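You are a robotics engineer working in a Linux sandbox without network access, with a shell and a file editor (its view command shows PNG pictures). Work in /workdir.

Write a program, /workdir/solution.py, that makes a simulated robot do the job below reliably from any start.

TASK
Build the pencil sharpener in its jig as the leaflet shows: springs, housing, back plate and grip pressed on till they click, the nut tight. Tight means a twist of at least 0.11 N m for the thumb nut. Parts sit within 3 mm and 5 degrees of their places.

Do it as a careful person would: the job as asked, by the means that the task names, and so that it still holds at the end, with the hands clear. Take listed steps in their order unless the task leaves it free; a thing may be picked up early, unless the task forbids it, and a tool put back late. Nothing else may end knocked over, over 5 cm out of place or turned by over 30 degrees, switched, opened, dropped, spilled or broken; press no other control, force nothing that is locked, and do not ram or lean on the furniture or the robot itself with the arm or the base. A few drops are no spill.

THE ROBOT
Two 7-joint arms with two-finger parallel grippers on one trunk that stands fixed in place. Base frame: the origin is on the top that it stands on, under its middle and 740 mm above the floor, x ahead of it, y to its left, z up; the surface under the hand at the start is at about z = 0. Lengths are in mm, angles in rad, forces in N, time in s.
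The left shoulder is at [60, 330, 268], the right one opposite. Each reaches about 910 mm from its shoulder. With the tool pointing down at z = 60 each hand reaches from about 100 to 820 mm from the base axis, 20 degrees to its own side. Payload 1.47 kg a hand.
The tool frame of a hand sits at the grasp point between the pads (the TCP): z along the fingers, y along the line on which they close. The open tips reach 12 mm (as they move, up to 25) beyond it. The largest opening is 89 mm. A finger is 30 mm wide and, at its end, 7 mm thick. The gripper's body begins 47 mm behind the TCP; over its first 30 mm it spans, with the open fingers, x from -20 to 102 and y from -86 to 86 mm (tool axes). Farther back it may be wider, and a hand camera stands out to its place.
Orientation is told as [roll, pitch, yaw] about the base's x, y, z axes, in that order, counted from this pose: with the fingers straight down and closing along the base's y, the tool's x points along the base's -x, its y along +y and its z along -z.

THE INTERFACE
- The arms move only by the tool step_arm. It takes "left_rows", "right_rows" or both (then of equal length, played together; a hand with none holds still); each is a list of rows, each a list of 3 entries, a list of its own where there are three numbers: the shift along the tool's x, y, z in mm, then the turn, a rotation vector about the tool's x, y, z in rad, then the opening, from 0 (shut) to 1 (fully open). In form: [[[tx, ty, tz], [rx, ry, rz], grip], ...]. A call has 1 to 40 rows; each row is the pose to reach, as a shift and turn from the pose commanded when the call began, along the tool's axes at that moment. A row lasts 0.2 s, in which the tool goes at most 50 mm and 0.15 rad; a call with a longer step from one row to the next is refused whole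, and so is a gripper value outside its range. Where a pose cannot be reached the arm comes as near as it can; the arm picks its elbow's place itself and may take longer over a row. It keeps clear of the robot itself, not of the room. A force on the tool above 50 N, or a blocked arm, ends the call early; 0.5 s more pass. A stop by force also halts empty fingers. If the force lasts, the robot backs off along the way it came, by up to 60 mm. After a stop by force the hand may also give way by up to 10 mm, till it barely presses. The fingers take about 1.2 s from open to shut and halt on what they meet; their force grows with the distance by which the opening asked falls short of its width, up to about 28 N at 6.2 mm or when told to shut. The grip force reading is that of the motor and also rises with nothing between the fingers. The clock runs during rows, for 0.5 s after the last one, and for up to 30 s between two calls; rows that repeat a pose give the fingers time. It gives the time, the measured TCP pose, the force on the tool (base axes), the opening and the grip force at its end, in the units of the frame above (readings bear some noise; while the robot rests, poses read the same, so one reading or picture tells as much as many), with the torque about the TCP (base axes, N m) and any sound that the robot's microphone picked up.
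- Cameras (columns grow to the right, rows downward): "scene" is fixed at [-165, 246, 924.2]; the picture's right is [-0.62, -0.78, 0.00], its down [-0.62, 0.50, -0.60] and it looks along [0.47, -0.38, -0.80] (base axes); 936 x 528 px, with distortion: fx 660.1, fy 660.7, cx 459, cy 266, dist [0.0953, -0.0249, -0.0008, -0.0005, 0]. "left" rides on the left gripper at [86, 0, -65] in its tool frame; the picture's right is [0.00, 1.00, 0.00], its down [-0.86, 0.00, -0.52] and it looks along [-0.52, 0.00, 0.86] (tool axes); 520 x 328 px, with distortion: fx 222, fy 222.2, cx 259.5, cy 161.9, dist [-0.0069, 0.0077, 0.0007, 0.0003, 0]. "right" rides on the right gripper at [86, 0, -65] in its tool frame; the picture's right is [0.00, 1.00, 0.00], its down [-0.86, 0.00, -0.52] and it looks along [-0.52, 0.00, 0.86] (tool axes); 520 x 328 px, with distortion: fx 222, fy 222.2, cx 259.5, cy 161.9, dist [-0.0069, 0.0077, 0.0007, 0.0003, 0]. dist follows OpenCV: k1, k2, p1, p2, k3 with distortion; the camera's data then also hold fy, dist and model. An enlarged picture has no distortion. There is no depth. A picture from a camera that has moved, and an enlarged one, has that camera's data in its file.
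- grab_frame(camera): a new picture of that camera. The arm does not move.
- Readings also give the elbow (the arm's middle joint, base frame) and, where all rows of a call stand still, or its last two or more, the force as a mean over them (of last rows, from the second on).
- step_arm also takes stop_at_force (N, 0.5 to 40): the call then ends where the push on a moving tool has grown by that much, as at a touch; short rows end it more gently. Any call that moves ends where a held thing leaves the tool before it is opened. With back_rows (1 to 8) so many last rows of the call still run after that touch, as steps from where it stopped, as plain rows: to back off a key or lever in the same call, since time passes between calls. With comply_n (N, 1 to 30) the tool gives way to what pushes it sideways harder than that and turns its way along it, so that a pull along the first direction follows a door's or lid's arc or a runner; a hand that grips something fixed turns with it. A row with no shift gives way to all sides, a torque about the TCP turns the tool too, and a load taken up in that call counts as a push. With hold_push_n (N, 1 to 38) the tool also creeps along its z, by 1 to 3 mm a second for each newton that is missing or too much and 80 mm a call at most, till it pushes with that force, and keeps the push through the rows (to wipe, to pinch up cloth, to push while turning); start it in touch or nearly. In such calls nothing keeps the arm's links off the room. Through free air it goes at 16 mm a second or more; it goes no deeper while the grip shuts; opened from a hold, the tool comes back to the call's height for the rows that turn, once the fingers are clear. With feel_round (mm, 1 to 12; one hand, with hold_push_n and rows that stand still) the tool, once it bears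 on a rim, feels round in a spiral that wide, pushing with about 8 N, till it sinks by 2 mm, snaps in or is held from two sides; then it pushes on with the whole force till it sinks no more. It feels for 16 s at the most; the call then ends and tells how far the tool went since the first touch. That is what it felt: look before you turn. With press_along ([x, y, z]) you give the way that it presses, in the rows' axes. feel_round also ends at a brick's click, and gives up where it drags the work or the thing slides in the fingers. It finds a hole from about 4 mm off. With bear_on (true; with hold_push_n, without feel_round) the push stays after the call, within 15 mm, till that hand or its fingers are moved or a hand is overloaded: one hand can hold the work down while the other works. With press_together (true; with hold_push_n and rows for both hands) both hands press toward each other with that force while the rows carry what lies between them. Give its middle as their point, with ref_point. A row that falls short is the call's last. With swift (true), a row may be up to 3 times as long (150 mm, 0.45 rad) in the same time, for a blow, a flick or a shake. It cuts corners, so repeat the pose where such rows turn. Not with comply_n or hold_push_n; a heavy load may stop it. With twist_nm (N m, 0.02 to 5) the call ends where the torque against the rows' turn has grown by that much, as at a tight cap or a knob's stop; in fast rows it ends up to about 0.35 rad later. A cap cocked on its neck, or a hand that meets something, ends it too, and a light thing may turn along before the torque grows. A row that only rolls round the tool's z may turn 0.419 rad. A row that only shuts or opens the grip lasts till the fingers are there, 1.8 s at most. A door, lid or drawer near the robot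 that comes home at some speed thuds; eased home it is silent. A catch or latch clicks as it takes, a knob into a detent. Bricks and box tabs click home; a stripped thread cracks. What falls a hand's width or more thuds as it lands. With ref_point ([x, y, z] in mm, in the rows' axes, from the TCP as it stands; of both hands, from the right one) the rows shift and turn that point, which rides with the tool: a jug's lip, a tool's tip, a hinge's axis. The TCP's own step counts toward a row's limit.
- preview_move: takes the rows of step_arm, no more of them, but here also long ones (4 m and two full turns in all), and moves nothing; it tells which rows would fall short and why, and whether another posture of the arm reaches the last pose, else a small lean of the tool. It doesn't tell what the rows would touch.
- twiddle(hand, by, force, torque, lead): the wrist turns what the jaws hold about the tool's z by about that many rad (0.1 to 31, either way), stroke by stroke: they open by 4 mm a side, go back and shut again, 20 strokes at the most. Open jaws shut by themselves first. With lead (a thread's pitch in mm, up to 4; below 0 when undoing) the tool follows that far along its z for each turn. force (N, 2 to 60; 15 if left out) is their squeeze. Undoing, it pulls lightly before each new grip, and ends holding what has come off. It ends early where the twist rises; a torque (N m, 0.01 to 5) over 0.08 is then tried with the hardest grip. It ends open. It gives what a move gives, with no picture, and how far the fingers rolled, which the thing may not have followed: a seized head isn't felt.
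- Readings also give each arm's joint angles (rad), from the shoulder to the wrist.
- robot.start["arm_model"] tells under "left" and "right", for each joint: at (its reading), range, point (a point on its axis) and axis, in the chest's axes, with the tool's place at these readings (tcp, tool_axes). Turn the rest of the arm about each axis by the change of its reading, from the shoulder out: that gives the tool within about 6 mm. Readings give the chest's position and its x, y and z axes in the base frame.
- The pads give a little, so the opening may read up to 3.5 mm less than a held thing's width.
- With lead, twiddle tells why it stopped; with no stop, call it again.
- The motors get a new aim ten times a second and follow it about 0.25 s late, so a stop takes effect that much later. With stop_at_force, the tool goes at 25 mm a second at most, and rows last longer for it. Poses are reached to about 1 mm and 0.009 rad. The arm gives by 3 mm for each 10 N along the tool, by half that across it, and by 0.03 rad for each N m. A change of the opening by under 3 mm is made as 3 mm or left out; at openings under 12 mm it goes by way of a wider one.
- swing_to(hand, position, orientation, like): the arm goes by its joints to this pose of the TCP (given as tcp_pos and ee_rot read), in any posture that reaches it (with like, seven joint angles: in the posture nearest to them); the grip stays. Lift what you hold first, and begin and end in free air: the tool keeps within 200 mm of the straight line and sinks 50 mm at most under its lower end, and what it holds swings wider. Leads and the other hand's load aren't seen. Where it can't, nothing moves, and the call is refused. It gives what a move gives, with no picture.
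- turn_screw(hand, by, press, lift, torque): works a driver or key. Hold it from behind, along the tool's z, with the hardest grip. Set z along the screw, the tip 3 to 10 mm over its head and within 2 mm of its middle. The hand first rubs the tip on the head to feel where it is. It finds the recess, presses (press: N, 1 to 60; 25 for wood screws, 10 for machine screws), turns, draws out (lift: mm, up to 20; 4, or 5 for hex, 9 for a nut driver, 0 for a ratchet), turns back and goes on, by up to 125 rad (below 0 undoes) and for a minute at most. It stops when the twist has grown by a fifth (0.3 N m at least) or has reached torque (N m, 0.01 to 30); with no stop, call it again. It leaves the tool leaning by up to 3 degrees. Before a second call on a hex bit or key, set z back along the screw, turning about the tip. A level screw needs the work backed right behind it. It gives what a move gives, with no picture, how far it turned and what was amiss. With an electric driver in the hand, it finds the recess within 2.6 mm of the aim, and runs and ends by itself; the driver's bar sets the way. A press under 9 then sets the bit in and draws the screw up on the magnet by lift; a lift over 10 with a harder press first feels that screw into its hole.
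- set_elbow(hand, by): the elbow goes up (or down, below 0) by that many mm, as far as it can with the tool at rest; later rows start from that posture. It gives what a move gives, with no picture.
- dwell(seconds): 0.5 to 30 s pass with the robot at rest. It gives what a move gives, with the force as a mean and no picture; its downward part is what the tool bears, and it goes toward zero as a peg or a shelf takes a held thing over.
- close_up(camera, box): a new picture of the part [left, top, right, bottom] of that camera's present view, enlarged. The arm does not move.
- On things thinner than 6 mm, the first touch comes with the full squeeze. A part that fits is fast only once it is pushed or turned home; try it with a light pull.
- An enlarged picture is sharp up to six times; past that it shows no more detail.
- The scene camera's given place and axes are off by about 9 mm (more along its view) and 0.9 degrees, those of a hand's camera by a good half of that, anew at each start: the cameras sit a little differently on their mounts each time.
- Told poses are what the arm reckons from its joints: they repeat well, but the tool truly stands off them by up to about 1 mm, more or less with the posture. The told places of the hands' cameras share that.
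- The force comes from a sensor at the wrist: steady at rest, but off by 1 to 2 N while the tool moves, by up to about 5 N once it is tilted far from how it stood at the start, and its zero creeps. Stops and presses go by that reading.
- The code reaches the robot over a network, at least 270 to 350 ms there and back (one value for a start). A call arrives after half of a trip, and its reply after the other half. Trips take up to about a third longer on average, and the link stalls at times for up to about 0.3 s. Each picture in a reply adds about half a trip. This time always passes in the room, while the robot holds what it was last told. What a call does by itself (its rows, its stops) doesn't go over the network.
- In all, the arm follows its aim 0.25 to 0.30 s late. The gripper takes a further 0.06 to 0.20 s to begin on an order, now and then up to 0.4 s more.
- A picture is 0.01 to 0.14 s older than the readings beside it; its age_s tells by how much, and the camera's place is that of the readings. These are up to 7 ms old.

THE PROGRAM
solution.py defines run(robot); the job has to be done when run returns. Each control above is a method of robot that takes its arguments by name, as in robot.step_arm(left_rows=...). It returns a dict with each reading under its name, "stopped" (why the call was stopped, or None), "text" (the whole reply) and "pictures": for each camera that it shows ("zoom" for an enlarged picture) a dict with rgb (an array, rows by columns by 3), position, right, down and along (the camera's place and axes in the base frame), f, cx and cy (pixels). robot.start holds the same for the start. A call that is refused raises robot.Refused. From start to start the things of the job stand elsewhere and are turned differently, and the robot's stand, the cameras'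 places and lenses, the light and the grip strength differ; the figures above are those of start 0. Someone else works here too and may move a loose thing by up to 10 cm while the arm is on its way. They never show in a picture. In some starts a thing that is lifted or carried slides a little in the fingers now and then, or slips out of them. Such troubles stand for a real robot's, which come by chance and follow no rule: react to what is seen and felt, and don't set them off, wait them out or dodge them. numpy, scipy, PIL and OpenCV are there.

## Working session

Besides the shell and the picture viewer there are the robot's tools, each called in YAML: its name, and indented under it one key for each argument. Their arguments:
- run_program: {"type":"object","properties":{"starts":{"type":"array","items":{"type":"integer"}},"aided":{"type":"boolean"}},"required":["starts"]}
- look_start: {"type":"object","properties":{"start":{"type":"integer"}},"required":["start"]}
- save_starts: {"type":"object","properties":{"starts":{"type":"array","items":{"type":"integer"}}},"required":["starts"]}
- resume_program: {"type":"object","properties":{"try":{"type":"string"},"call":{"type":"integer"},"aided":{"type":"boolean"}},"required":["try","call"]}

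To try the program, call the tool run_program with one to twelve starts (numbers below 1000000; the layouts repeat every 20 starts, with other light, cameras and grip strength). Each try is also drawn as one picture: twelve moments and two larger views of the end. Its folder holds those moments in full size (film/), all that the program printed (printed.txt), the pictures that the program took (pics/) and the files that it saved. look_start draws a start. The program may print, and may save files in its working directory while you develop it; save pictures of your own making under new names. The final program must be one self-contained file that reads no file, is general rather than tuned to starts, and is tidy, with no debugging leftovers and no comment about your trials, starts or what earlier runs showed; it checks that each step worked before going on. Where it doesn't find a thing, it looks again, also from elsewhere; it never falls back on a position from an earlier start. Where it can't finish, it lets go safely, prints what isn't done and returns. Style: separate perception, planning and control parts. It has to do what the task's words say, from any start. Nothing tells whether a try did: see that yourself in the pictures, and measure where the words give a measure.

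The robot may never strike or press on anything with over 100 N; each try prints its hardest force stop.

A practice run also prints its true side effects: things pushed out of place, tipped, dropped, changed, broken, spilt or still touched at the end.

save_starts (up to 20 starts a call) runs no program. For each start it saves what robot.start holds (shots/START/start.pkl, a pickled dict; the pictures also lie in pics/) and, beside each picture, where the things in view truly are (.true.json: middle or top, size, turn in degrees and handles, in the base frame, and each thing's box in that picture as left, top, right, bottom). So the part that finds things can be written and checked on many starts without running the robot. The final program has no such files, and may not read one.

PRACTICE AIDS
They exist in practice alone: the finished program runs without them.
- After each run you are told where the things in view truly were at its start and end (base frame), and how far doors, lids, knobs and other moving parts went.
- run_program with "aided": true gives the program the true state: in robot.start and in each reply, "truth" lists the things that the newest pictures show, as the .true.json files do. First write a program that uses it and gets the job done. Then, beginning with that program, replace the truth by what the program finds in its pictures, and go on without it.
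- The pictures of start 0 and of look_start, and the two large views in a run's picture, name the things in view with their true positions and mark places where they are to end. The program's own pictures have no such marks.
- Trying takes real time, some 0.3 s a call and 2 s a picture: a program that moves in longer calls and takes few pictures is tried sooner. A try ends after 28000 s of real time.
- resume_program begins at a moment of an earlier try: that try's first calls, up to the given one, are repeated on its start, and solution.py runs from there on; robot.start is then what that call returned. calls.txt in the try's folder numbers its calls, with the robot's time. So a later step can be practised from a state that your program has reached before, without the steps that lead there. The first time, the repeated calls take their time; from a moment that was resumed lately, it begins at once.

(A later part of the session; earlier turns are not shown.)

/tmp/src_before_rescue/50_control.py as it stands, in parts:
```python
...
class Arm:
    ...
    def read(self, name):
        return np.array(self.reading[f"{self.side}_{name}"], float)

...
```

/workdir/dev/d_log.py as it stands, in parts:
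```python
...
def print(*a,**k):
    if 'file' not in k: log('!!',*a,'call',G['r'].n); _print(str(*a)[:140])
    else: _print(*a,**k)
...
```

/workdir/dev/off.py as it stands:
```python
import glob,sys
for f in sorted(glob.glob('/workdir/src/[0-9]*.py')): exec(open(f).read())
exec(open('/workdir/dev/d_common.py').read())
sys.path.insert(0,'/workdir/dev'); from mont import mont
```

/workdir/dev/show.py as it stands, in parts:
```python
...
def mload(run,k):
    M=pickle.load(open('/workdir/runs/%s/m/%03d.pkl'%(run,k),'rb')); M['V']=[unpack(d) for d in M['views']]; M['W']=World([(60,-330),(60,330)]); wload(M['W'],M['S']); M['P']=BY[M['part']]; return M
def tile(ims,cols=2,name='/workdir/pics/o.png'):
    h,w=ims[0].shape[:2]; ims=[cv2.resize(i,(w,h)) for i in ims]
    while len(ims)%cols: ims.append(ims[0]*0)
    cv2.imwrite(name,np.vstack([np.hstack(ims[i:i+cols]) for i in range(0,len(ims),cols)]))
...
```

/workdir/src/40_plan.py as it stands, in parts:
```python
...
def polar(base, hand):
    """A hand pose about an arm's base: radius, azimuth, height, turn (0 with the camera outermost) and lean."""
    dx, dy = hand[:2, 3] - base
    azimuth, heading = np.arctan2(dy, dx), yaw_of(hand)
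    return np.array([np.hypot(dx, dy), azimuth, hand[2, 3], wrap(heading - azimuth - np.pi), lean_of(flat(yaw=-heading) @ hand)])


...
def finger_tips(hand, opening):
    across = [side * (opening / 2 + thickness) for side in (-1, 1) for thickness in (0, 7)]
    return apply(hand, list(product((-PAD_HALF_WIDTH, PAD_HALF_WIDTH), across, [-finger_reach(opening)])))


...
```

run_program:
  starts: [123,126,115,117,119,105,118,111,104,110,100,116]
  aided: true

```text
start 123: the program ran to its end; ended at 1505 s after 910 calls; force stops 0; side effects: none; picture: runs/045_start123/film.png
truly, at the start (base frame, mm): chuck middle [252.0, 318.0, 23.0], turned -142.0 degrees; front plate middle [505.0, 284.0, 29.0], turned -137.0 degrees; bush middle [144.0, 262.0, 7.0], turned -142.0 degrees; spindle middle [192.0, -9.0, 44.0], turned -122.0 degrees; fluted roller middle [164.0, -53.0, 26.0], turned -122.0 degrees; ring gear middle [48.0, 163.0, 4.0], turned -94.0 degrees; clear drawer middle [296.0, 243.0, 27.0], turned -98.0 degrees; collar middle [166.0, 62.0, 4.0], turned -124.0 degrees; crank middle [-35.0, 91.0, 12.0], turned -103.0 degrees; feed spring middle [140.0, -91.0, 27.0], turned -122.0 degrees; feed spring middle [116.0, -129.0, 27.0], turned -122.0 degrees; housing middle [520.0, 411.0, 26.0], turned -150.0 degrees; back plate middle [413.0, 197.0, 6.0], turned -11.0 degrees; thumb nut middle [-90.0, -119.0, 7.0], turned -143.0 degrees; crank grip middle [13.0, -145.0, 13.0], turned -169.0 degrees; leaflet middle [535.0, 36.0, 133.0], turned -142.0 degrees
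truly, at the end (base frame, mm): chuck middle [272.0, 124.0, 33.0], turned -135.0 degrees; front plate middle [248.0, 149.0, 52.0], turned -135.0 degrees; bush middle [267.0, 131.0, 38.0], turned 171.0 degrees; spindle middle [265.0, 133.0, 77.0], turned 134.0 degrees; fluted roller middle [260.0, 138.0, 64.0], turned 107.0 degrees; ring gear middle [78.0, 149.0, 4.0], turned -157.0 degrees; clear drawer middle [228.0, 169.0, 50.0], turned -135.0 degrees; collar middle [166.0, 62.0, 4.0], turned -124.0 degrees; crank middle [-35.0, 91.0, 12.0], turned -103.0 degrees; feed spring middle [289.0, 130.0, 46.0], turned 74.0 degrees; feed spring middle [243.0, 130.0, 46.0], turned 70.0 degrees; housing middle [520.0, 411.0, 26.0], turned -150.0 degrees; back plate middle [413.0, 197.0, 6.0], turned -11.0 degrees; thumb nut middle [-90.0, -119.0, 7.0], turned -143.0 degrees; crank grip middle [13.0, -145.0, 13.0], turned -169.0 degrees; leaflet middle [535.0, 36.0, 133.0], turned -142.0 degrees
Setback in 'fit the chuck': the part slipped out of the fingers.
Setback in 'fit the ring gear': the part slipped out of the fingers.
Setback in 'fit the ring gear': there is no way to take the ring gear.
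Setback in 'fit the ring gear': there is no way to take the ring gear.
Setback in 'fit the ring gear': there is no way to take the ring gear.
Setback in 'fit the ring gear': there is no way to take the ring gear.
Setback in 'fit the ring gear': there is no way to take the ring gear.
Setback in 'fit the ring gear': there is no way to take the ring gear.
Setback in 'fit the ring gear': there is no way to take the ring gear.
Setback in 'fit the ring gear': there is no way to take the ring gear.
Setback in 'fit the ring gear': there is no way to take the ring gear.
Stopped: can't fit the ring gear

start 126: the program ran to its end; ended at 1522 s after 866 calls; force stops 0; side effects: none; picture: runs/045_start126/film.png
truly, at the start (base frame, mm): chuck middle [113.0, -67.0, 23.0], turned -101.0 degrees; front plate middle [203.0, 130.0, 29.0], turned -94.0 degrees; bush middle [122.0, -236.0, 7.0], turned -108.0 degrees; spindle middle [288.0, -339.0, 44.0], turned -80.0 degrees; fluted roller middle [298.0, -390.0, 26.0], turned -80.0 degrees; ring gear middle [161.0, -435.0, 4.0], turned -80.0 degrees; clear drawer middle [114.0, 17.0, 27.0], turned -106.0 degrees; collar middle [214.0, -322.0, 4.0], turned -88.0 degrees; crank middle [73.0, -426.0, 12.0], turned -117.0 degrees; feed spring middle [305.0, -434.0, 27.0], turned -80.0 degrees; feed spring middle [313.0, -478.0, 27.0], turned -80.0 degrees; housing middle [233.0, 226.0, 26.0], turned -70.0 degrees; back plate middle [278.0, 4.0, 6.0], turned -16.0 degrees; thumb nut middle [327.0, -541.0, 7.0], turned -56.0 degrees; crank grip middle [381.0, -509.0, 13.0], turned -101.0 degrees; leaflet middle [499.0, -226.0, 133.0], turned -77.0 degrees
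truly, at the end (base frame, mm): chuck middle [254.0, -170.0, 33.0], turned -90.0 degrees; front plate middle [221.0, -170.0, 52.0], turned -90.0 degrees; spindle middle [243.0, -170.0, 77.0], turned -179.0 degrees; fluted roller middle [236.0, -170.0, 64.0], turned -69.0 degrees; collar middle [246.0, -170.0, 95.0], turned -99.0 degrees; crank middle [224.0, -170.0, 111.0], turned 180.0 degrees; feed spring middle [263.0, -153.0, 46.0], turned -104.0 degrees; housing middle [221.0, -170.0, 57.0], turned -90.0 degrees; back plate middle [221.0, -170.0, 86.0], turned -90.0 degrees; thumb nut middle [245.0, -170.0, 115.0], turned -163.0 degrees; crank grip middle [199.0, -170.0, 120.0], turned -71.0 degrees; leaflet middle [499.0, -226.0, 133.0], turned -77.0 degrees; pegged block middle [300.0, -405.0, 12.0], turned -80.0 degrees
Setback in 'fit the chuck': the part slipped out of the fingers.
Setback in 'fit the chuck': a move of the right arm ended early: stopped in row 1 (right hand): the held thing left the tool; the commanded 
The sharpener is built.

start 115: the program ran to its end; ended at 1303 s after 710 calls; force stops 0; side effects: none; picture: runs/045_start115/film.png
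truly, at the start (base frame, mm): chuck middle [134.0, -144.0, 23.0], turned -78.0 degrees; front plate middle [150.0, 137.0, 29.0], turned -73.0 degrees; bush middle [182.0, -279.0, 7.0], turned -95.0 degrees; spindle middle [350.0, -305.0, 44.0], turned -93.0 degrees; fluted roller middle [348.0, -357.0, 26.0], turned -93.0 degrees; ring gear middle [215.0, -413.0, 4.0], turned -30.0 degrees; clear drawer middle [139.0, -38.0, 27.0], turned -105.0 degrees; collar middle [145.0, -241.0, 4.0], turned -78.0 degrees; crank middle [282.0, -451.0, 12.0], turned -89.0 degrees; feed spring middle [346.0, -402.0, 27.0], turned -93.0 degrees; feed spring middle [343.0, -447.0, 27.0], turned -93.0 degrees; housing middle [385.0, 238.0, 26.0], turned -55.0 degrees; back plate middle [343.0, -22.0, 6.0], turned -11.0 degrees; thumb nut middle [149.0, -507.0, 7.0], turned -103.0 degrees; crank grip middle [400.0, -526.0, 13.0], turned -94.0 degrees; leaflet middle [541.0, -63.0, 133.0], turned -81.0 degrees
truly, at the end (base frame, mm): chuck middle [305.0, -170.0, 33.0], turned -90.0 degrees; front plate middle [271.0, -170.0, 52.0], turned -90.0 degrees; spindle middle [293.0, -170.0, 77.0], turned 180.0 degrees; fluted roller middle [286.0, -171.0, 64.0], turned -84.0 degrees; collar middle [296.0, -171.0, 95.0], turned -155.0 degrees; crank middle [274.0, -170.0, 111.0], turned 180.0 degrees; feed spring middle [313.0, -154.0, 46.0], turned -121.0 degrees; housing middle [271.0, -170.0, 57.0], turned -90.0 degrees; back plate middle [271.0, -170.0, 86.0], turned -91.0 degrees; thumb nut middle [295.0, -170.0, 115.0], turned -150.0 degrees; crank grip middle [249.0, -170.0, 119.0], turned -65.0 degrees; leaflet middle [541.0, -63.0, 133.0], turned -81.0 degrees; pegged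 block middle [346.0, -372.0, 12.0], turned -93.0 degrees
The sharpener is built.

start 117: the program ran to its end; ended at 1432 s after 789 calls; force stops 0; side effects: none; picture: runs/045_start117/film.png
truly, at the start (base frame, mm): chuck middle [221.0, 2.0, 23.0], turned -105.0 degrees; front plate middle [291.0, 199.0, 29.0], turned -75.0 degrees; bush middle [174.0, -197.0, 7.0], turned -102.0 degrees; spindle middle [313.0, -256.0, 44.0], turned -86.0 degrees; fluted roller middle [317.0, -308.0, 26.0], turned -86.0 degrees; ring gear middle [209.0, -356.0, 4.0], turned -34.0 degrees; clear drawer middle [139.0, 50.0, 27.0], turned -115.0 degrees; collar middle [228.0, -292.0, 4.0], turned -85.0 degrees; crank middle [113.0, -412.0, 12.0], turned -87.0 degrees; feed spring middle [320.0, -353.0, 27.0], turned -86.0 degrees; feed spring middle [323.0, -398.0, 27.0], turned -86.0 degrees; housing middle [120.0, 167.0, 26.0], turned -69.0 degrees; back plate middle [337.0, 26.0, 6.0], turned -7.0 degrees; thumb nut middle [199.0, -522.0, 7.0], turned -111.0 degrees; crank grip middle [176.0, -455.0, 13.0], turned -81.0 degrees; leaflet middle [545.0, -203.0, 133.0], turned -107.0 degrees
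truly, at the end (base frame, mm): chuck middle [305.0, -120.0, 33.0], turned -90.0 degrees; front plate middle [271.0, -120.0, 52.0], turned -90.0 degrees; spindle middle [293.0, -121.0, 77.0], turned -178.0 degrees; collar middle [296.0, -120.0, 95.0], turned -70.0 degrees; crank middle [274.0, -121.0, 111.0], turned 180.0 degrees; housing middle [271.0, -120.0, 57.0], turned -90.0 degrees; back plate middle [271.0, -120.0, 86.0], turned -90.0 degrees; thumb nut middle [295.0, -121.0, 115.0], turned 154.0 degrees; crank grip middle [249.0, -120.0, 119.0], turned -42.0 degrees; leaflet middle [545.0, -203.0, 133.0], turned -107.0 degrees; pegged block middle [317.0, -323.0, 12.0], turned -86.0 degrees
Setback in 'fit the housing': the housing has slid in the fingers.
Setback in 'fit the thumb nut': the thumb nut has slid in the fingers.
The sharpener is built.

start 119: the program ran to its end; ended at 1425 s after 814 calls; force stops 0; side effects: none; picture: runs/045_start119/film.png
truly, at the start (base frame, mm): chuck middle [209.0, -3.0, 23.0], turned -89.0 degrees; front plate middle [226.0, 152.0, 29.0], turned -86.0 degrees; bush middle [264.0, -261.0, 7.0], turned -94.0 degrees; spindle middle [416.0, -287.0, 44.0], turned -108.0 degrees; fluted roller middle [400.0, -336.0, 26.0], turned -108.0 degrees; ring gear middle [292.0, -378.0, 4.0], turned -48.0 degrees; clear drawer middle [161.0, 74.0, 27.0], turned -79.0 degrees; collar middle [136.0, -237.0, 4.0], turned -102.0 degrees; crank middle [159.0, -326.0, 12.0], turned -73.0 degrees; feed spring middle [387.0, -378.0, 27.0], turned -108.0 degrees; feed spring middle [373.0, -421.0, 27.0], turned -108.0 degrees; housing middle [314.0, 252.0, 26.0], turned -84.0 degrees; back plate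 middle [344.0, 21.0, 6.0], turned 21.0 degrees; thumb nut middle [136.0, -413.0, 7.0], turned -83.0 degrees; crank grip middle [229.0, -465.0, 13.0], turned -127.0 degrees; leaflet middle [510.0, -20.0, 133.0], turned -90.0 degrees
truly, at the end (base frame, mm): chuck middle [305.0, -120.0, 33.0], turned -90.0 degrees; front plate middle [271.0, -120.0, 52.0], turned -90.0 degrees; spindle middle [293.0, -120.0, 77.0], turned -179.0 degrees; fluted roller middle [286.0, -121.0, 64.0], turned -103.0 degrees; collar middle [296.0, -120.0, 95.0], turned -158.0 degrees; crank middle [274.0, -120.0, 111.0], turned 179.0 degrees; feed spring middle [313.0, -103.0, 46.0], turned -150.0 degrees; housing middle [271.0, -120.0, 57.0], turned -90.0 degrees; back plate middle [271.0, -120.0, 86.0], turned -90.0 degrees; thumb nut middle [295.0, -120.0, 115.0], turned -119.0 degrees; crank grip middle [249.0, -120.0, 120.0], turned -89.0 degrees; leaflet middle [510.0, -20.0, 133.0], turned -90.0 degrees; pegged block middle [395.0, -350.0, 12.0], turned -108.0 degrees
Setback in 'fit the thumb nut': the part slipped out of the fingers.
Setback in 'fit the thumb nut': there is no way to take the thumb nut.
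The sharpener is built.

start 105: the program ran to its end; ended at 1457 s after 802 calls; force stops 0; side effects: none; picture: runs/045_start105/film.png
truly, at the start (base frame, mm): chuck middle [170.0, -14.0, 23.0], turned -75.0 degrees; front plate middle [240.0, 166.0, 29.0], turned -81.0 degrees; bush middle [110.0, -104.0, 7.0], turned -67.0 degrees; spindle middle [319.0, -236.0, 44.0], turned -87.0 degrees; fluted roller middle [322.0, -287.0, 26.0], turned -87.0 degrees; ring gear middle [139.0, -233.0, 4.0], turned -63.0 degrees; clear drawer middle [130.0, 78.0, 27.0], turned -120.0 degrees; collar middle [219.0, -269.0, 4.0], turned -74.0 degrees; crank middle [184.0, -456.0, 12.0], turned -79.0 degrees; feed spring middle [324.0, -332.0, 27.0], turned -87.0 degrees; feed spring middle [326.0, -377.0, 27.0], turned -87.0 degrees; housing middle [295.0, 292.0, 26.0], turned -114.0 degrees; back plate middle [308.0, 32.0, 6.0], turned 14.0 degrees; crank grip middle [240.0, -520.0, 13.0], turned -117.0 degrees; pegged block middle [322.0, -302.0, 12.0], turned -87.0 degrees; leaflet middle [521.0, -139.0, 133.0], turned -100.0 degrees
truly, at the end (base frame, mm): chuck middle [305.0, -120.0, 33.0], turned -90.0 degrees; front plate middle [271.0, -120.0, 52.0], turned -90.0 degrees; collar middle [296.0, -120.0, 95.0], turned -88.0 degrees; crank middle [274.0, -120.0, 112.0], turned 180.0 degrees; housing middle [271.0, -120.0, 57.0], turned -90.0 degrees; back plate middle [271.0, -120.0, 86.0], turned -90.0 degrees; thumb nut middle [295.0, -120.0, 115.0], turned -164.0 degrees; crank grip middle [249.0, -120.0, 120.0], turned -71.0 degrees; leaflet middle [521.0, -139.0, 133.0], turned -100.0 degrees; pegged block middle [322.0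, -302.0, 12.0], turned -87.0 degrees
Setback in 'fit the chuck': the part slipped out of the fingers.
Setback in 'fit the bush': the part slipped out of the fingers.
The sharpener is built.

start 118: the program ran to its end; ended at 1435 s after 810 calls; force stops 0; side effects: none; picture: runs/045_start118/film.png
truly, at the start (base frame, mm): chuck middle [117.0, -83.0, 23.0], turned -83.0 degrees; front plate middle [169.0, 103.0, 29.0], turned -83.0 degrees; bush middle [94.0, -225.0, 7.0], turned -86.0 degrees; spindle middle [269.0, -304.0, 44.0], turned -85.0 degrees; fluted roller middle [274.0, -355.0, 26.0], turned -85.0 degrees; ring gear middle [166.0, -389.0, 4.0], turned -96.0 degrees; clear drawer middle [113.0, -5.0, 27.0], turned -75.0 degrees; collar middle [151.0, -329.0, 4.0], turned -110.0 degrees; crank middle [175.0, -493.0, 12.0], turned -74.0 degrees; feed spring middle [278.0, -400.0, 27.0], turned -85.0 degrees; feed spring middle [283.0, -445.0, 27.0], turned -85.0 degrees; housing middle [156.0, 220.0, 26.0], turned -117.0 degrees; back plate middle [261.0, -33.0, 6.0], turned -8.0 degrees; thumb nut middle [187.0, -567.0, 7.0], turned -111.0 degrees; crank grip middle [369.0, -539.0, 13.0], turned -86.0 degrees; leaflet middle [462.0, -237.0, 133.0], turned -101.0 degrees
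truly, at the end (base frame, mm): chuck middle [255.0, -170.0, 33.0], turned -90.0 degrees; front plate middle [221.0, -170.0, 52.0], turned -90.0 degrees; spindle middle [243.0, -170.0, 77.0], turned 179.0 degrees; fluted roller middle [236.0, -170.0, 64.0], turned -67.0 degrees; collar middle [246.0, -170.0, 95.0], turned 107.0 degrees; crank middle [224.0, -170.0, 111.0], turned 180.0 degrees; housing middle [221.0, -170.0, 57.0], turned -90.0 degrees; back plate middle [221.0, -170.0, 86.0], turned -90.0 degrees; thumb nut middle [245.0, -170.0, 115.0], turned 160.0 degrees; crank grip middle [199.0, -170.0, 119.0], turned -52.0 degrees; leaflet middle [462.0, -237.0, 133.0], turned -101.0 degrees; pegged block middle [276.0, -370.0, 12.0], turned -85.0 degrees
Setback in 'fit the bush': the fingers met something beside the bush.
Setback in 'fit the collar': a move of the right arm ended early: stopped in row 1 (right hand): the force on the tool changed by as much as
Setback in 'fit the collar': a move of the right arm ended early: stopped in row 1 (right hand): the arm was blocked (hand on the robot's bo
The sharpener is built.

start 111: the program ran to its end; ended at 1336 s after 728 calls; force stops 0; side effects: none; picture: runs/045_start111/film.png
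truly, at the start (base frame, mm): chuck middle [144.0, -48.0, 23.0], turned -103.0 degrees; front plate middle [179.0, 194.0, 29.0], turned -85.0 degrees; bush middle [114.0, -161.0, 7.0], turned -88.0 degrees; spindle middle [369.0, -310.0, 44.0], turned -88.0 degrees; fluted roller middle [370.0, -362.0, 26.0], turned -88.0 degrees; ring gear middle [292.0, -296.0, 4.0], turned -87.0 degrees; clear drawer middle [226.0, -20.0, 27.0], turned -108.0 degrees; collar middle [157.0, -259.0, 4.0], turned -93.0 degrees; feed spring middle [372.0, -407.0, 27.0], turned -88.0 degrees; feed spring middle [373.0, -452.0, 27.0], turned -88.0 degrees; housing middle [323.0, 274.0, 26.0], turned -98.0 degrees; back plate middle [334.0, 49.0, 6.0], turned -25.0 degrees; thumb nut middle [149.0, -515.0, 7.0], turned -89.0 degrees; crank grip middle [424.0, -428.0, 13.0], turned -88.0 degrees; leaflet middle [568.0, -10.0, 133.0], turned -77.0 degrees; pegged block middle [371.0, -377.0, 12.0], turned -88.0 degrees
truly, at the end (base frame, mm): chuck middle [305.0, -120.0, 33.0], turned -90.0 degrees; front plate middle [271.0, -120.0, 52.0], turned -90.0 degrees; spindle middle [293.0, -120.0, 77.0], turned 179.0 degrees; fluted roller middle [287.0, -120.0, 64.0], turned -80.0 degrees; ring gear middle [297.0, -120.0, 75.0], turned 135.0 degrees; collar middle [296.0, -120.0, 95.0], turned -118.0 degrees; crank middle [274.0, -121.0, 111.0], turned -179.0 degrees; feed spring middle [313.0, -104.0, 46.0], turned -117.0 degrees; housing middle [271.0, -120.0, 57.0], turned -90.0 degrees; back plate middle [271.0, -120.0, 86.0], turned -90.0 degrees; thumb nut middle [295.0, -120.0, 115.0], turned -167.0 degrees; crank grip middle [249.0, -121.0, 119.0], turned -87.0 degrees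; leaflet middle [568.0, -10.0, 133.0], turned -77.0 degrees; pegged block middle [371.0, -377.0, 12.0], turned -88.0 degrees
The sharpener is built.

start 104: the program ran to its end; ended at 1370 s after 790 calls; force stops 0; side effects: none; picture: runs/045_start104/film.png
truly, at the start (base frame, mm): chuck middle [101.0, -163.0, 23.0], turned -92.0 degrees; front plate middle [133.0, 114.0, 29.0], turned -102.0 degrees; bush middle [175.0, -228.0, 7.0], turned -80.0 degrees; spindle middle [404.0, -233.0, 44.0], turned -99.0 degrees; fluted roller middle [396.0, -284.0, 26.0], turned -99.0 degrees; ring gear middle [290.0, -324.0, 4.0], turned -40.0 degrees; clear drawer middle [126.0, -38.0, 27.0], turned -98.0 degrees; collar middle [187.0, -330.0, 4.0], turned -91.0 degrees; feed spring middle [389.0, -328.0, 27.0], turned -99.0 degrees; feed spring middle [382.0, -373.0, 27.0], turned -99.0 degrees; back plate middle [351.0, 14.0, 6.0], turned -24.0 degrees; thumb nut middle [340.0, -441.0, 7.0], turned -126.0 degrees; leaflet middle [549.0, -62.0, 133.0], turned -89.0 degrees; pegged block middle [393.0, -299.0, 12.0], turned -99.0 degrees
truly, at the end (base frame, mm): chuck middle [304.0, -170.0, 33.0], turned -90.0 degrees; front plate middle [271.0, -170.0, 52.0], turned -90.0 degrees; spindle middle [293.0, -171.0, 77.0], turned -180.0 degrees; fluted roller middle [286.0, -171.0, 64.0], turned -114.0 degrees; collar middle [296.0, -171.0, 95.0], turned -94.0 degrees; crank middle [274.0, -171.0, 112.0], turned -180.0 degrees; feed spring middle [313.0, -154.0, 46.0], turned -149.0 degrees; feed spring middle [279.0, -186.0, 46.0], turned -137.0 degrees; housing middle [271.0, -170.0, 57.0], turned -90.0 degrees; back plate middle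 [271.0, -170.0, 86.0], turned -91.0 degrees; thumb nut middle [296.0, -171.0, 115.0], turned 133.0 degrees; crank grip middle [250.0, -171.0, 120.0], turned -64.0 degrees; pegged block middle [393.0, -299.0, 12.0], turned -99.0 degrees; leaflet middle [549.0, -62.0, 133.0], turned -89.0 degrees
The sharpener is built.

start 110: the program ran to its end; ended at 1259 s after 728 calls; force stops 0; side effects: none; picture: runs/045_start110/film.png
truly, at the start (base frame, mm): chuck middle [225.0, -1.0, 23.0], turned -95.0 degrees; front plate middle [215.0, 159.0, 29.0], turned -104.0 degrees; bush middle [248.0, -220.0, 7.0], turned -89.0 degrees; spindle middle [309.0, -230.0, 44.0], turned -78.0 degrees; fluted roller middle [320.0, -281.0, 26.0], turned -78.0 degrees; ring gear middle [167.0, -366.0, 4.0], turned -48.0 degrees; clear drawer middle [143.0, -9.0, 27.0], turned -100.0 degrees; collar middle [214.0, -299.0, 4.0], turned -70.0 degrees; crank middle [227.0, -469.0, 12.0], turned -98.0 degrees; feed spring middle [329.0, -325.0, 27.0], turned -78.0 degrees; feed spring middle [339.0, -369.0, 27.0], turned -78.0 degrees; housing middle [350.0, 270.0, 26.0], turned -84.0 degrees; back plate middle [341.0, 82.0, 6.0], turned -5.0 degrees; thumb nut middle [194.0, -546.0, 7.0], turned -89.0 degrees; crank grip middle [237.0, -351.0, 13.0], turned -112.0 degrees; leaflet middle [530.0, -234.0, 133.0], turned -100.0 degrees
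truly, at the end (base frame, mm): chuck middle [305.0, -120.0, 33.0], turned -90.0 degrees; front plate middle [271.0, -120.0, 52.0], turned -91.0 degrees; spindle middle [293.0, -121.0, 77.0], turned -179.0 degrees; collar middle [296.0, -121.0, 95.0], turned -28.0 degrees; crank middle [274.0, -121.0, 112.0], turned 179.0 degrees; housing middle [271.0, -120.0, 57.0], turned -91.0 degrees; back plate middle [271.0, -120.0, 86.0], turned -91.0 degrees; thumb nut middle [295.0, -121.0, 115.0], turned -163.0 degrees; crank grip middle [249.0, -121.0, 120.0], turned -107.0 degrees; leaflet middle [530.0, -234.0, 133.0], turned -100.0 degrees; pegged block middle [323.0, -295.0, 12.0], turned -78.0 degrees
Setback in 'fit the ring gear': the ring gear isn't where it was.
The sharpener is built.

start 100: the program ran to its end; ended at 1238 s after 673 calls; force stops 0; side effects: none; picture: runs/045_start100/film.png
truly, at the start (base frame, mm): chuck middle [200.0, -7.0, 23.0], turned -58.0 degrees; front plate middle [379.0, 164.0, 29.0], turned -106.0 degrees; bush middle [273.0, -282.0, 7.0], turned -95.0 degrees; spindle middle [336.0, -254.0, 44.0], turned -87.0 degrees; fluted roller middle [339.0, -306.0, 26.0], turned -87.0 degrees; ring gear middle [260.0, -343.0, 4.0], turned -83.0 degrees; clear drawer middle [203.0, 78.0, 27.0], turned -80.0 degrees; collar middle [144.0, -174.0, 4.0], turned -107.0 degrees; crank middle [219.0, -442.0, 12.0], turned -128.0 degrees; feed spring middle [341.0, -351.0, 27.0], turned -87.0 degrees; feed spring middle [343.0, -396.0, 27.0], turned -87.0 degrees; back plate middle [314.0, 9.0, 6.0], turned -16.0 degrees; crank grip middle [378.0, -509.0, 13.0], turned -99.0 degrees; leaflet middle [540.0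, -252.0, 133.0], turned -76.0 degrees; pegged block middle [339.0, -321.0, 12.0], turned -87.0 degrees
truly, at the end (base frame, mm): chuck middle [305.0, -120.0, 33.0], turned -90.0 degrees; front plate middle [271.0, -120.0, 52.0], turned -90.0 degrees; collar middle [296.0, -120.0, 95.0], turned 174.0 degrees; crank middle [274.0, -120.0, 111.0], turned 180.0 degrees; housing middle [271.0, -120.0, 57.0], turned -90.0 degrees; back plate middle [271.0, -120.0, 86.0], turned -90.0 degrees; thumb nut middle [295.0, -120.0, 115.0], turned 178.0 degrees; crank grip middle [249.0, -120.0, 119.0], turned -69.0 degrees; leaflet middle [540.0, -252.0, 133.0], turned -76.0 degrees; pegged block middle [339.0, -321.0, 12.0], turned -87.0 degrees
Setback in 'fit the ring gear': the fingers met something beside the ring gear.
The sharpener is built.

start 116: the program ran to its end; ended at 1607 s after 954 calls; force stops 0; side effects: none; picture: runs/045_start116/film.png
truly, at the start (base frame, mm): chuck middle [123.0, -51.0, 23.0], turned -91.0 degrees; front plate middle [201.0, 112.0, 29.0], turned -98.0 degrees; bush middle [131.0, -281.0, 7.0], turned -92.0 degrees; spindle middle [301.0, -321.0, 44.0], turned -67.0 degrees; fluted roller middle [321.0, -369.0, 26.0], turned -67.0 degrees; ring gear middle [182.0, -389.0, 4.0], turned -69.0 degrees; clear drawer middle [223.0, -64.0, 27.0], turned -96.0 degrees; collar middle [229.0, -309.0, 4.0], turned -112.0 degrees; crank middle [76.0, -482.0, 12.0], turned -71.0 degrees; feed spring middle [338.0, -410.0, 27.0], turned -67.0 degrees; feed spring middle [356.0, -452.0, 27.0], turned -67.0 degrees; housing middle [218.0, 226.0, 26.0], turned -110.0 degrees; back plate middle [307.0, -37.0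, 6.0], turned -16.0 degrees; thumb nut middle [245.0, -581.0, 7.0], turned -75.0 degrees; crank grip middle [297.0, -527.0, 13.0], turned -114.0 degrees; leaflet middle [534.0, -264.0, 133.0], turned -87.0 degrees
truly, at the end (base frame, mm): chuck middle [254.0, -170.0, 33.0], turned -90.0 degrees; front plate middle [220.0, -170.0, 52.0], turned -91.0 degrees; spindle middle [243.0, -170.0, 77.0], turned -180.0 degrees; fluted roller middle [236.0, -170.0, 64.0], turned -73.0 degrees; collar middle [246.0, -171.0, 95.0], turned -137.0 degrees; crank middle [224.0, -171.0, 112.0], turned -180.0 degrees; feed spring middle [263.0, -154.0, 46.0], turned -96.0 degrees; housing middle [220.0, -170.0, 57.0], turned -91.0 degrees; back plate middle [220.0, -170.0, 86.0], turned -91.0 degrees; thumb nut middle [245.0, -170.0, 115.0], turned -172.0 degrees; crank grip middle [199.0, -171.0, 120.0], turned -73.0 degrees; leaflet middle [534.0, -264.0, 133.0], turned -87.0 degrees; pegged block middle [327.0, -382.0, 12.0], turned -67.0 degrees
Setback in 'fit the bush': the bush catches on something.
Setback in 'fit the drawer': the drawer isn't where it was.
Setback in 'fit the housing': the housing has slid in the fingers.
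Setback in 'fit the crank': the part slipped out of the fingers.
The sharpener is built.
```

```bash
cd /workdir; awk '/== fit the ring/,/== saved after fit the ring/' runs/045_start123/log.txt | cut -c1-210 | head -50
```

```text
== fit the ring gear call 434 t 738.6 real 1063 cpu 88 pics 127
   # 438 swing_to REFUSED it found no way there; nothing moved
   # 440 swing_to REFUSED it found no way there; nothing moved
   # 442 swing_to REFUSED it found no way there; nothing moved
   # 444 swing_to REFUSED it found no way there; nothing moved
   # 446 swing_to REFUSED it found no way there; nothing moved
   # 448 swing_to REFUSED it found no way there; nothing moved
   # 450 swing_to REFUSED it found no way there; nothing moved
   # 452 swing_to REFUSED it found no way there; nothing moved
   # 454 swing_to REFUSED it found no way there; nothing moved
   # 456 swing_to REFUSED it found no way there; nothing moved
   calibrate left [2.0 -3.7 -0.9|0.002 0.001 -0.004] jig [266.4 130.4 0.8|0.000 0.000 -0.782]
   approach left FETCH [167.13  -1.61  58.71   1.54   0.3 ] w56 aside12 lean0.3 c4.3 t820.1
  107 locate ring gear 0.68 [0.4 0.3 -0.2|-0.000 0.000 0.016] True truth[ 0.  -0.6 -0.2] yaw -94.0 tilt 0
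  108 locate ring gear 0.68 [-0.0 0.1 -0.0|-0.000 0.000 -0.016] True truth[ 0.1 -0.5 -0.2] yaw -94.0 tilt 0
  109 locate_held ring gear 0.68 (firm 0.68 loose 0.68) [-0.2 0.1 -0.2|-0.004 0.002 -0.014]  truth[ 0.2 -0.6 -0.2] yaw -94.0 tilt 0
  110 locate_held ring gear 0.66 (firm 0.66 loose 0.66) [-0.3 0.1 -0.2|-0.004 0.003 -0.015]  truth[ 0.7  0.  -0.2] yaw -94.0 tilt 0
   grasp w 56.3 now 56.3 F[ 0.4 -0.2  0.4]
  111 locate_held ring gear 0.65 (firm 0.65 loose 0.65) [-0.3 0.1 -0.2|-0.004 0.003 -0.014]  truth[ 0.7  0.  -0.2] yaw -94.0 tilt 0
   # 498 step_arm stopped in row 6 (left hand): the held thing left the tool; the commanded pose is now the measured one  [298.7, -228.3, 599.8] t 846.3
!! Setback in 'fit the ring gear': the part slipped out of the fingers. call 498
   seek ring gear 0.78 [ 77.2  149.66]
   seek_fallen 112 ring gear 0.78 at [ 77.2  149.66   0.4 ] tilt 0.00 views 6 truth[ 0.8 -0.7 -0.4] yaw -157.0 tilt 0
   # 521 swing_to REFUSED it found no way there; nothing moved
   # 523 swing_to REFUSED it found no way there; nothing moved
   # 525 swing_to REFUSED it found no way there; nothing moved
   # 527 swing_to REFUSED it found no way there; nothing moved
   # 529 swing_to REFUSED it found no way there; nothing moved
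   # 531 swing_to REFUSED it found no way there; nothing moved
   # 533 swing_to REFUSED it found no way there; nothing moved
   # 535 swing_to REFUSED it found no way there; nothing moved
   # 537 swing_to REFUSED it found no way there; nothing moved
   # 539 swing_to REFUSED it found no way there; nothing moved
   # 541 swing_to REFUSED it found no way there; nothing moved
   # 543 swing_to REFUSED it found no way there; nothing moved
!! Setback in 'fit the ring gear': there is no way to take the ring gear. call 543
   # 551 swing_to REFUSED it found no way there; nothing moved
   # 557 swing_to REFUSED it found no way there; nothing moved
   seek ring gear 0.81 [ 77.9  149.68]
   seek_fallen 113 ring gear 0.81 at [ 77.9  149.68   0.4 ] tilt 0.00 views 6 truth[ 0.1 -0.7 -0.4] yaw -157.0 tilt 0
   # 563 swing_to REFUSED it found no way there; nothing moved
   # 565 swing_to REFUSED it found no way there; nothing moved
   # 567 swing_to REFUSED it found no way there; nothing moved
   # 569 swing_to REFUSED it found no way there; nothing moved
   # 571 swing_to REFUSED it found no way there; nothing moved
   # 573 swing_to REFUSED it found no way there; nothing moved
   # 575 swing_to REFUSED it found no way there; nothing moved
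   # 577 swing_to REFUSED it found no way there; nothing moved
   # 579 swing_to REFUSED it found no way there; nothing moved
   # 583 swing_to REFUSED it found no way there; nothing moved
```

```bash
cd /workdir; awk '/== fit the collar/,/== saved after fit the collar/' runs/045_start118/log.txt | cut -c1-260 | head -30; echo; awk '/== fit the bush/,/== saved after fit the bush/' runs/045_start118/log.txt | cut -c1-200 | head -14; echo;  awk '/== fit the ring/,/== saved after fit the ring/' runs/045_start100/log.txt | cut -c1-200 | head -10
```

```text
== fit the collar call 565 t 902.2 real 1310 cpu 95 pics 155
   approach right FETCH [110.22   0.01  62.74   0.     0.5 ] w18 aside12 lean0.5 c2.1 t912.3
  149 locate collar 0.70 [0.4 0.4 -0.0|-0.000 0.000 0.000] True truth[-0.2 -0.1 -0.3] yaw -110.0 tilt 0
  150 locate collar 0.67 [0.4 -0.1 -0.0|-0.000 0.000 0.000] True truth[-0.6 -0.  -0.2] yaw -110.0 tilt 0
  151 locate_held collar 0.64 (firm 0.64 loose 0.64) [1.7 -0.3 -0.9|-0.002 0.011 -0.000]  truth[ 0.2 -0.4 -0.6] yaw -110.0 tilt 0
   # 576 step_arm touch  [157.8, -328.6, 36.6] t 920.4
!! Setback in 'fit the collar': a move of the right arm ended early: stopped in row 1 (right hand): the force on the tool changed by as much as was asked (hand on the robot's body); the commanded pose now lies on the row's line, as far along as the tool got. c
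  152 locate_held collar 0.67 (firm 0.67 loose 0.69) [1.7 -0.4 -0.9|-0.002 0.012 -0.000]  truth[-0.5 -0.7 -0.3] yaw -110.0 tilt 0
   # 578 step_arm stopped in row 1 (right hand): the arm was blocked (hand on the robot's body); the commanded pose is now the measured one  [157.7, -328.6, 36.6] t 922.8
!! Setback in 'fit the collar': a move of the right arm ended early: stopped in row 1 (right hand): the arm was blocked (hand on the robot's body); the commanded pose is now the measured one. call 578
  153 locate_held collar 0.67 (firm 0.67 loose 0.70) [1.6 -0.3 -0.9|-0.002 0.013 -0.000]  truth[-0.4 -0.7 -0.3] yaw -110.0 tilt 0
   # 587 step_arm touch  [231.2, -492.3, 30.6] t 944.4
   set_down [235.19  -0.76  65.6   -1.59   0.51]
   approach right fit [236.26  -0.74  58.12   0.79  -0.  ] w18 aside0.0 lean0.0 c0.2 t956.3
  154 locate collar 0.64 [-1.0 -2.0 -0.0|-0.000 0.000 -0.000] True truth[-0.4 -0.2 -0.2] yaw 114.0 tilt 0
  155 locate collar 0.66 [0.6 0.1 -0.1|0.000 0.000 0.000] True truth[-0.   0.2 -0.2] yaw 114.0 tilt 0
  156 locate_held collar 0.72 (firm 0.72 loose 0.75) [1.0 -0.2 -0.2|0.004 0.024 0.002]  truth[ 0.1 -0.2 -0. ] yaw 115.0 tilt 0
  157 locate_held collar 0.75 (firm 0.75 loose 0.77) [0.9 -0.2 -0.2|0.004 0.025 0.002]  truth[ 0.6 -0.6 -0.1] yaw 115.0 tilt 0
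   grasp w 16.5 now 16.5 F[-0.5 -0.5 -0.3]
  158 locate_held collar 0.69 (firm 0.69 loose 0.72) [0.9 -0.2 -0.2|0.004 0.024 0.002]  truth[ 0.3 -0.4  0.6] yaw 112.0 tilt 0
  159 locate_held collar 0.59 (firm 0.59 loose 0.62) [0.2 -0.2 -0.3|0.004 0.002 0.002]  truth[-0.1 -0.5  0.1] yaw 112.0 tilt 0
  160 locate_jig jig 0.65 [0.3 0.2 0.1|-0.000 0.000 0.001]  
  161 locate_fitted spindle 0.66 [0.2 -0.2 0.0|-0.000 -0.001 -0.255] seat [1.8 -0.0 0.0|0.002 -0.007 0.046]  truth[-0.1 -0.4 -0.3] yaw -178.0 tilt 0
   line_up 32 [-0.2 -0.5 -0.7|-0.004 0.003 -0.001]
   # 614 step_arm touch  [245.3, -169.8, 118.8] t 990.5
   feel_down [-0.5 0.3 0.3|-0.004 0.003 -0.001] F[-0.6 -0.4  0.7] w16.5
  162 locate_fitted spindle 0.77 [-0.2 0.1 0.0|-0.001 0.005 -0.254] seat [1.6 0.1 0.0|0.001 -0.002 0.041]  truth[-0.1 -0.3 -0.3] yaw -178.0 tilt 0
  163 locate_fitted collar 0.71 [-0.7 -0.4 0.0|-0.000 0.000 -0.000] seat [-1.4 -0.3 0.0|-0.000 0.000 -0.001]  truth[ 0.5 -0.1 -0.1] yaw 112.0 tilt 0
  164 seated collar 0.71 [-0.7 -0.4 0.0|-0.000 0.000 -0.000] seat [-1.4 -0.3 0.0|-0.000 0.000 -0.001] True truth[ 0.5 -0.1 -0.1] yaw 112.0 tilt 0
== saved after fit the collar call 619

== fit the bush call 216 t 344.4 real 495 cpu 36 pics 64
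   approach right FETCH [117.96   1.26  67.73   0.     0.3 ] w16 aside12 lean0.3 c0.9 t358.5
  046 locate bush 0.79 [-0.1 0.2 -0.0|-0.000 -0.000 -0.000] True truth[ 0.3 -0.2 -0.3] yaw -86.0 tilt 0
!! Setback in 'fit the bush': the fingers met something beside the bush. call 224
   seek bush 0.80 [  93.65 -225.04]
   seek_fallen 047 bush 0.81 at [  93.76 -225.05    0.6 ] tilt 0.01 views 6 truth[ 0.3  0.  -0.5] yaw -86.0 tilt 0
   approach right FETCH [117.84   1.28  68.13   0.24   0.3 ] w16 aside12 lean0.3 c1.0 t412.9
  048 locate bush 0.78 [-0.2 -0.3 -0.1|0.000 -0.000 -0.000] True truth[-0.  -0.2 -0.4] yaw -86.0 tilt 0
  049 locate bush 0.74 [-0.4 0.0 -0.1|-0.000 -0.000 -0.000] True truth[-0.4 -0.1 -0.3] yaw -86.0 tilt 0
  050 locate_held bush 0.81 (firm 0.81 loose 0.83) [1.1 -0.2 -0.9|0.003 0.025 -0.003]  truth[ 0.2  0.3 -0.4] yaw -86.0 tilt 0
  051 locate_held bush 0.79 (firm 0.79 loose 0.81) [1.1 -0.2 -0.9|0.003 0.027 -0.003]  truth[-0.4 -0.   0.2] yaw -86.0 tilt 0
   grasp w 16.0 now 16.0 F[-0.6 -0.1 -0.1]
  052 locate_held bush 0.78 (firm 0.78 loose 0.80) [1.1 -0.2 -0.9|0.003 0.026 -0.003]  truth[-0.5 -0.   0.2] yaw -86.0 tilt 0
   # 264 step_arm touch  [153.7, -91.9, 31.1] t 436.6

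== fit the ring gear call 302 t 480.4 real 709 cpu 46 pics 102
   approach right fit [200.91  -0.06  57.02  -1.4   -0.  ] w42 aside0.0 lean0.0 c0.3 t491.1
  087 locate ring gear 0.66 [-0.3 0.8 -0.3|0.000 0.000 0.006] True truth[-0.4  0.4 -0.1] yaw -83.0 tilt 0
!! Setback in 'fit the ring gear': the fingers met something beside the ring gear. call 310
   seek ring gear 0.75 [ 260.21 -343.38]
   seek_fallen 088 ring gear 0.78 at [ 260.16 -343.47   -0.65] tilt 0.00 views 6 truth[-0.2  0.5  0.7] yaw -83.0 tilt 0
   approach right fit [200.65  -0.07  56.13  -1.39   0.  ] w42 aside0.0 lean0.0 c1.8 t552.2
  089 locate ring gear 0.70 [0.2 -0.6 0.0|-0.000 -0.000 -0.002] True truth[-0.4 -0.2  0.6] yaw -83.0 tilt 0
  090 locate ring gear 0.61 [0.5 0.1 0.1|-0.000 -0.000 0.000] True truth[ 0.1 -0.4  0.5] yaw -83.0 tilt 0
  091 locate_held ring gear 0.61 (firm 0.61 loose 0.61) [-0.4 0.1 0.2|0.002 -0.007 -0.001]  truth[-0.  -0.3  0.5] yaw -83.0 tilt 0
```

View /workdir/runs/045_start123/film.png

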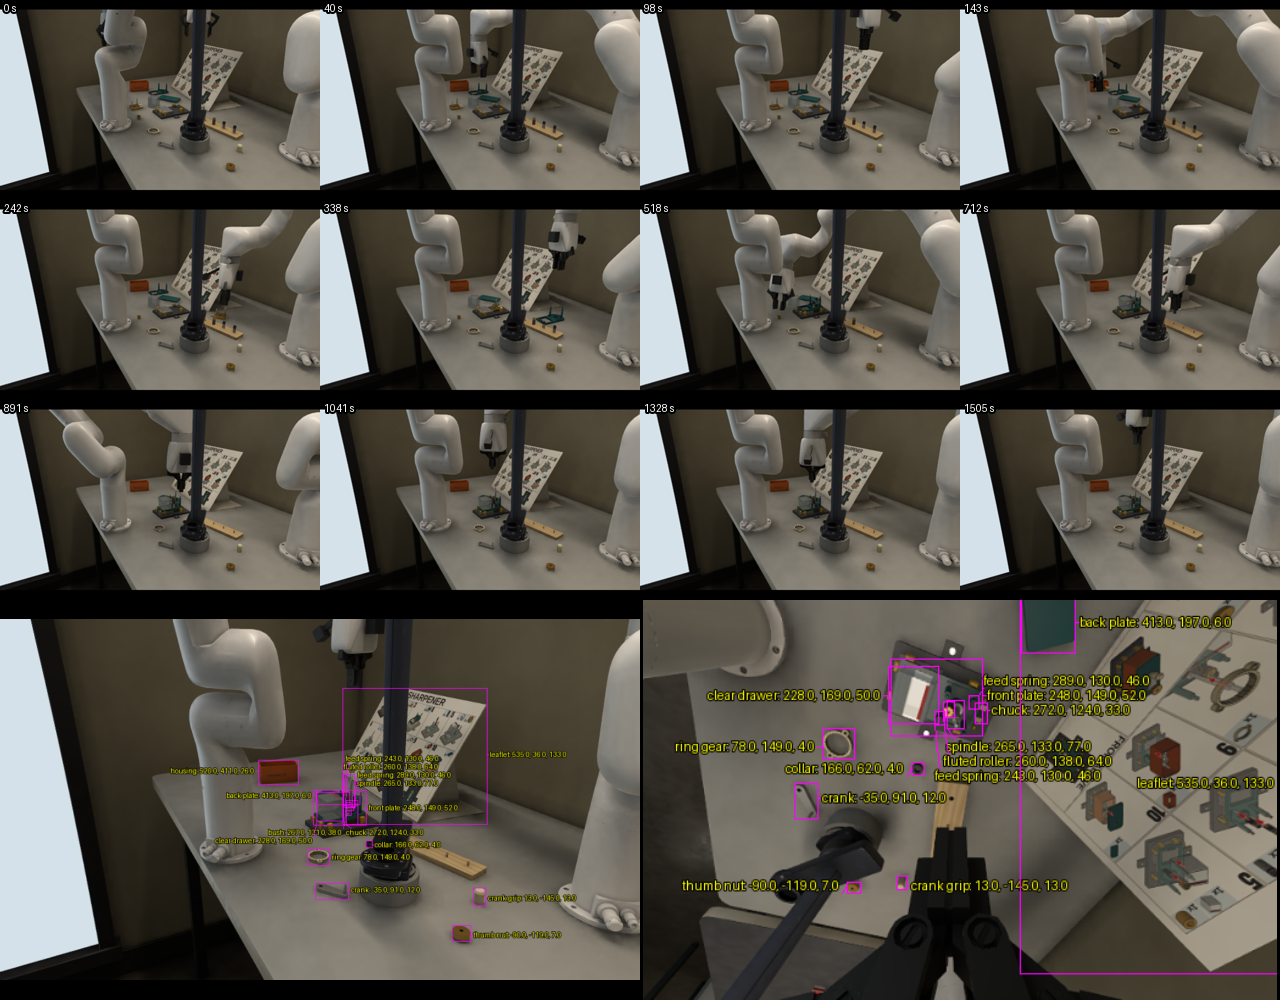

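```bash
cd /workdir; grep -n "576 step\|578 step\|call 576" runs/045_start118/log.txt | cut -c1-400; cat > /tmp/a.py <<'EOF'
import sys
exec(open('/workdir/dev/show.py').read().split("if __name__")[0])
ims=[]
for k in (150,151,152,153):
    M=mload('045_start118',k); v=M['V'][-1]; print(k,polar(np.array([60,-330]),v.hand),v.opening); t=finger_tips(v.hand,v.opening); print(np.linalg.norm(t-(60,-330,58),axis=1).round(1),t[:,2].round(1), np.linalg.norm(t[:,:2]-(60,-330),axis=1).round(1))
    ims.append(v.rgb[:,:,::-1])
tile(ims)
EOF
python /tmp/a.py; ls runs/045_start118/film
```

```text
284:   # 576 step_arm touch  [157.8, -328.6, 36.6] t 920.4
285:!! Setback in 'fit the collar': a move of the right arm ended early: stopped in row 1 (right hand): the force on the tool changed by as much as was asked (hand on the robot's body); the commanded pose now lies on the row's line, as far along as the tool got. call 576
287:   # 578 step_arm stopped in row 1 (right hand): the arm was blocked (hand on the robot's body); the commanded pose is now the measured one  [157.7, -328.6, 36.6] t 922.8
150 [92.811  0.015 30.7   -0.006  0.503] 62.8
[115.  117.2 114.7 116.8  84.8  87.6  84.3  87.1] [ 5.3  5.3  5.4  5.4 20.7 20.7 20.8 20.8] [102.2 104.6 101.9 104.2  76.1  79.3  75.6  78.7]
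151 [94.406  0.012 30.9   -0.001  0.499] 16.8
[112.2 113.  112.2 113.   80.4  81.4  80.4  81.4] [ 1.3  1.3  1.3  1.3 16.6 16.6 16.7 16.7] [96.9 97.7 96.9 97.7 68.9 70.1 68.9 70.1]
152 [97.81   0.014 36.6   -0.003  0.493] 16.8
[112.6 113.4 112.6 113.3  80.8  81.8  80.7  81.7] [ 7.   7.   7.   7.  22.2 22.2 22.2 22.2] [100.5 101.3 100.4 101.2  72.4  73.6  72.4  73.5]
153 [97.71   0.014 36.6   -0.003  0.493] 16.8
[112.6 113.3 112.5 113.2  80.7  81.7  80.6  81.6] [ 7.   7.   7.   7.  22.2 22.2 22.2 22.2] [100.4 101.2 100.3 101.1  72.3  73.5  72.3  73.4]
00_0s.png
01_53s.png
02_89s.png
03_154s.png
04_241s.png
05_336s.png
06_527s.png
07_687s.png
08_845s.png
09_1042s.png
10_1222s.png
11_1435s.png
```

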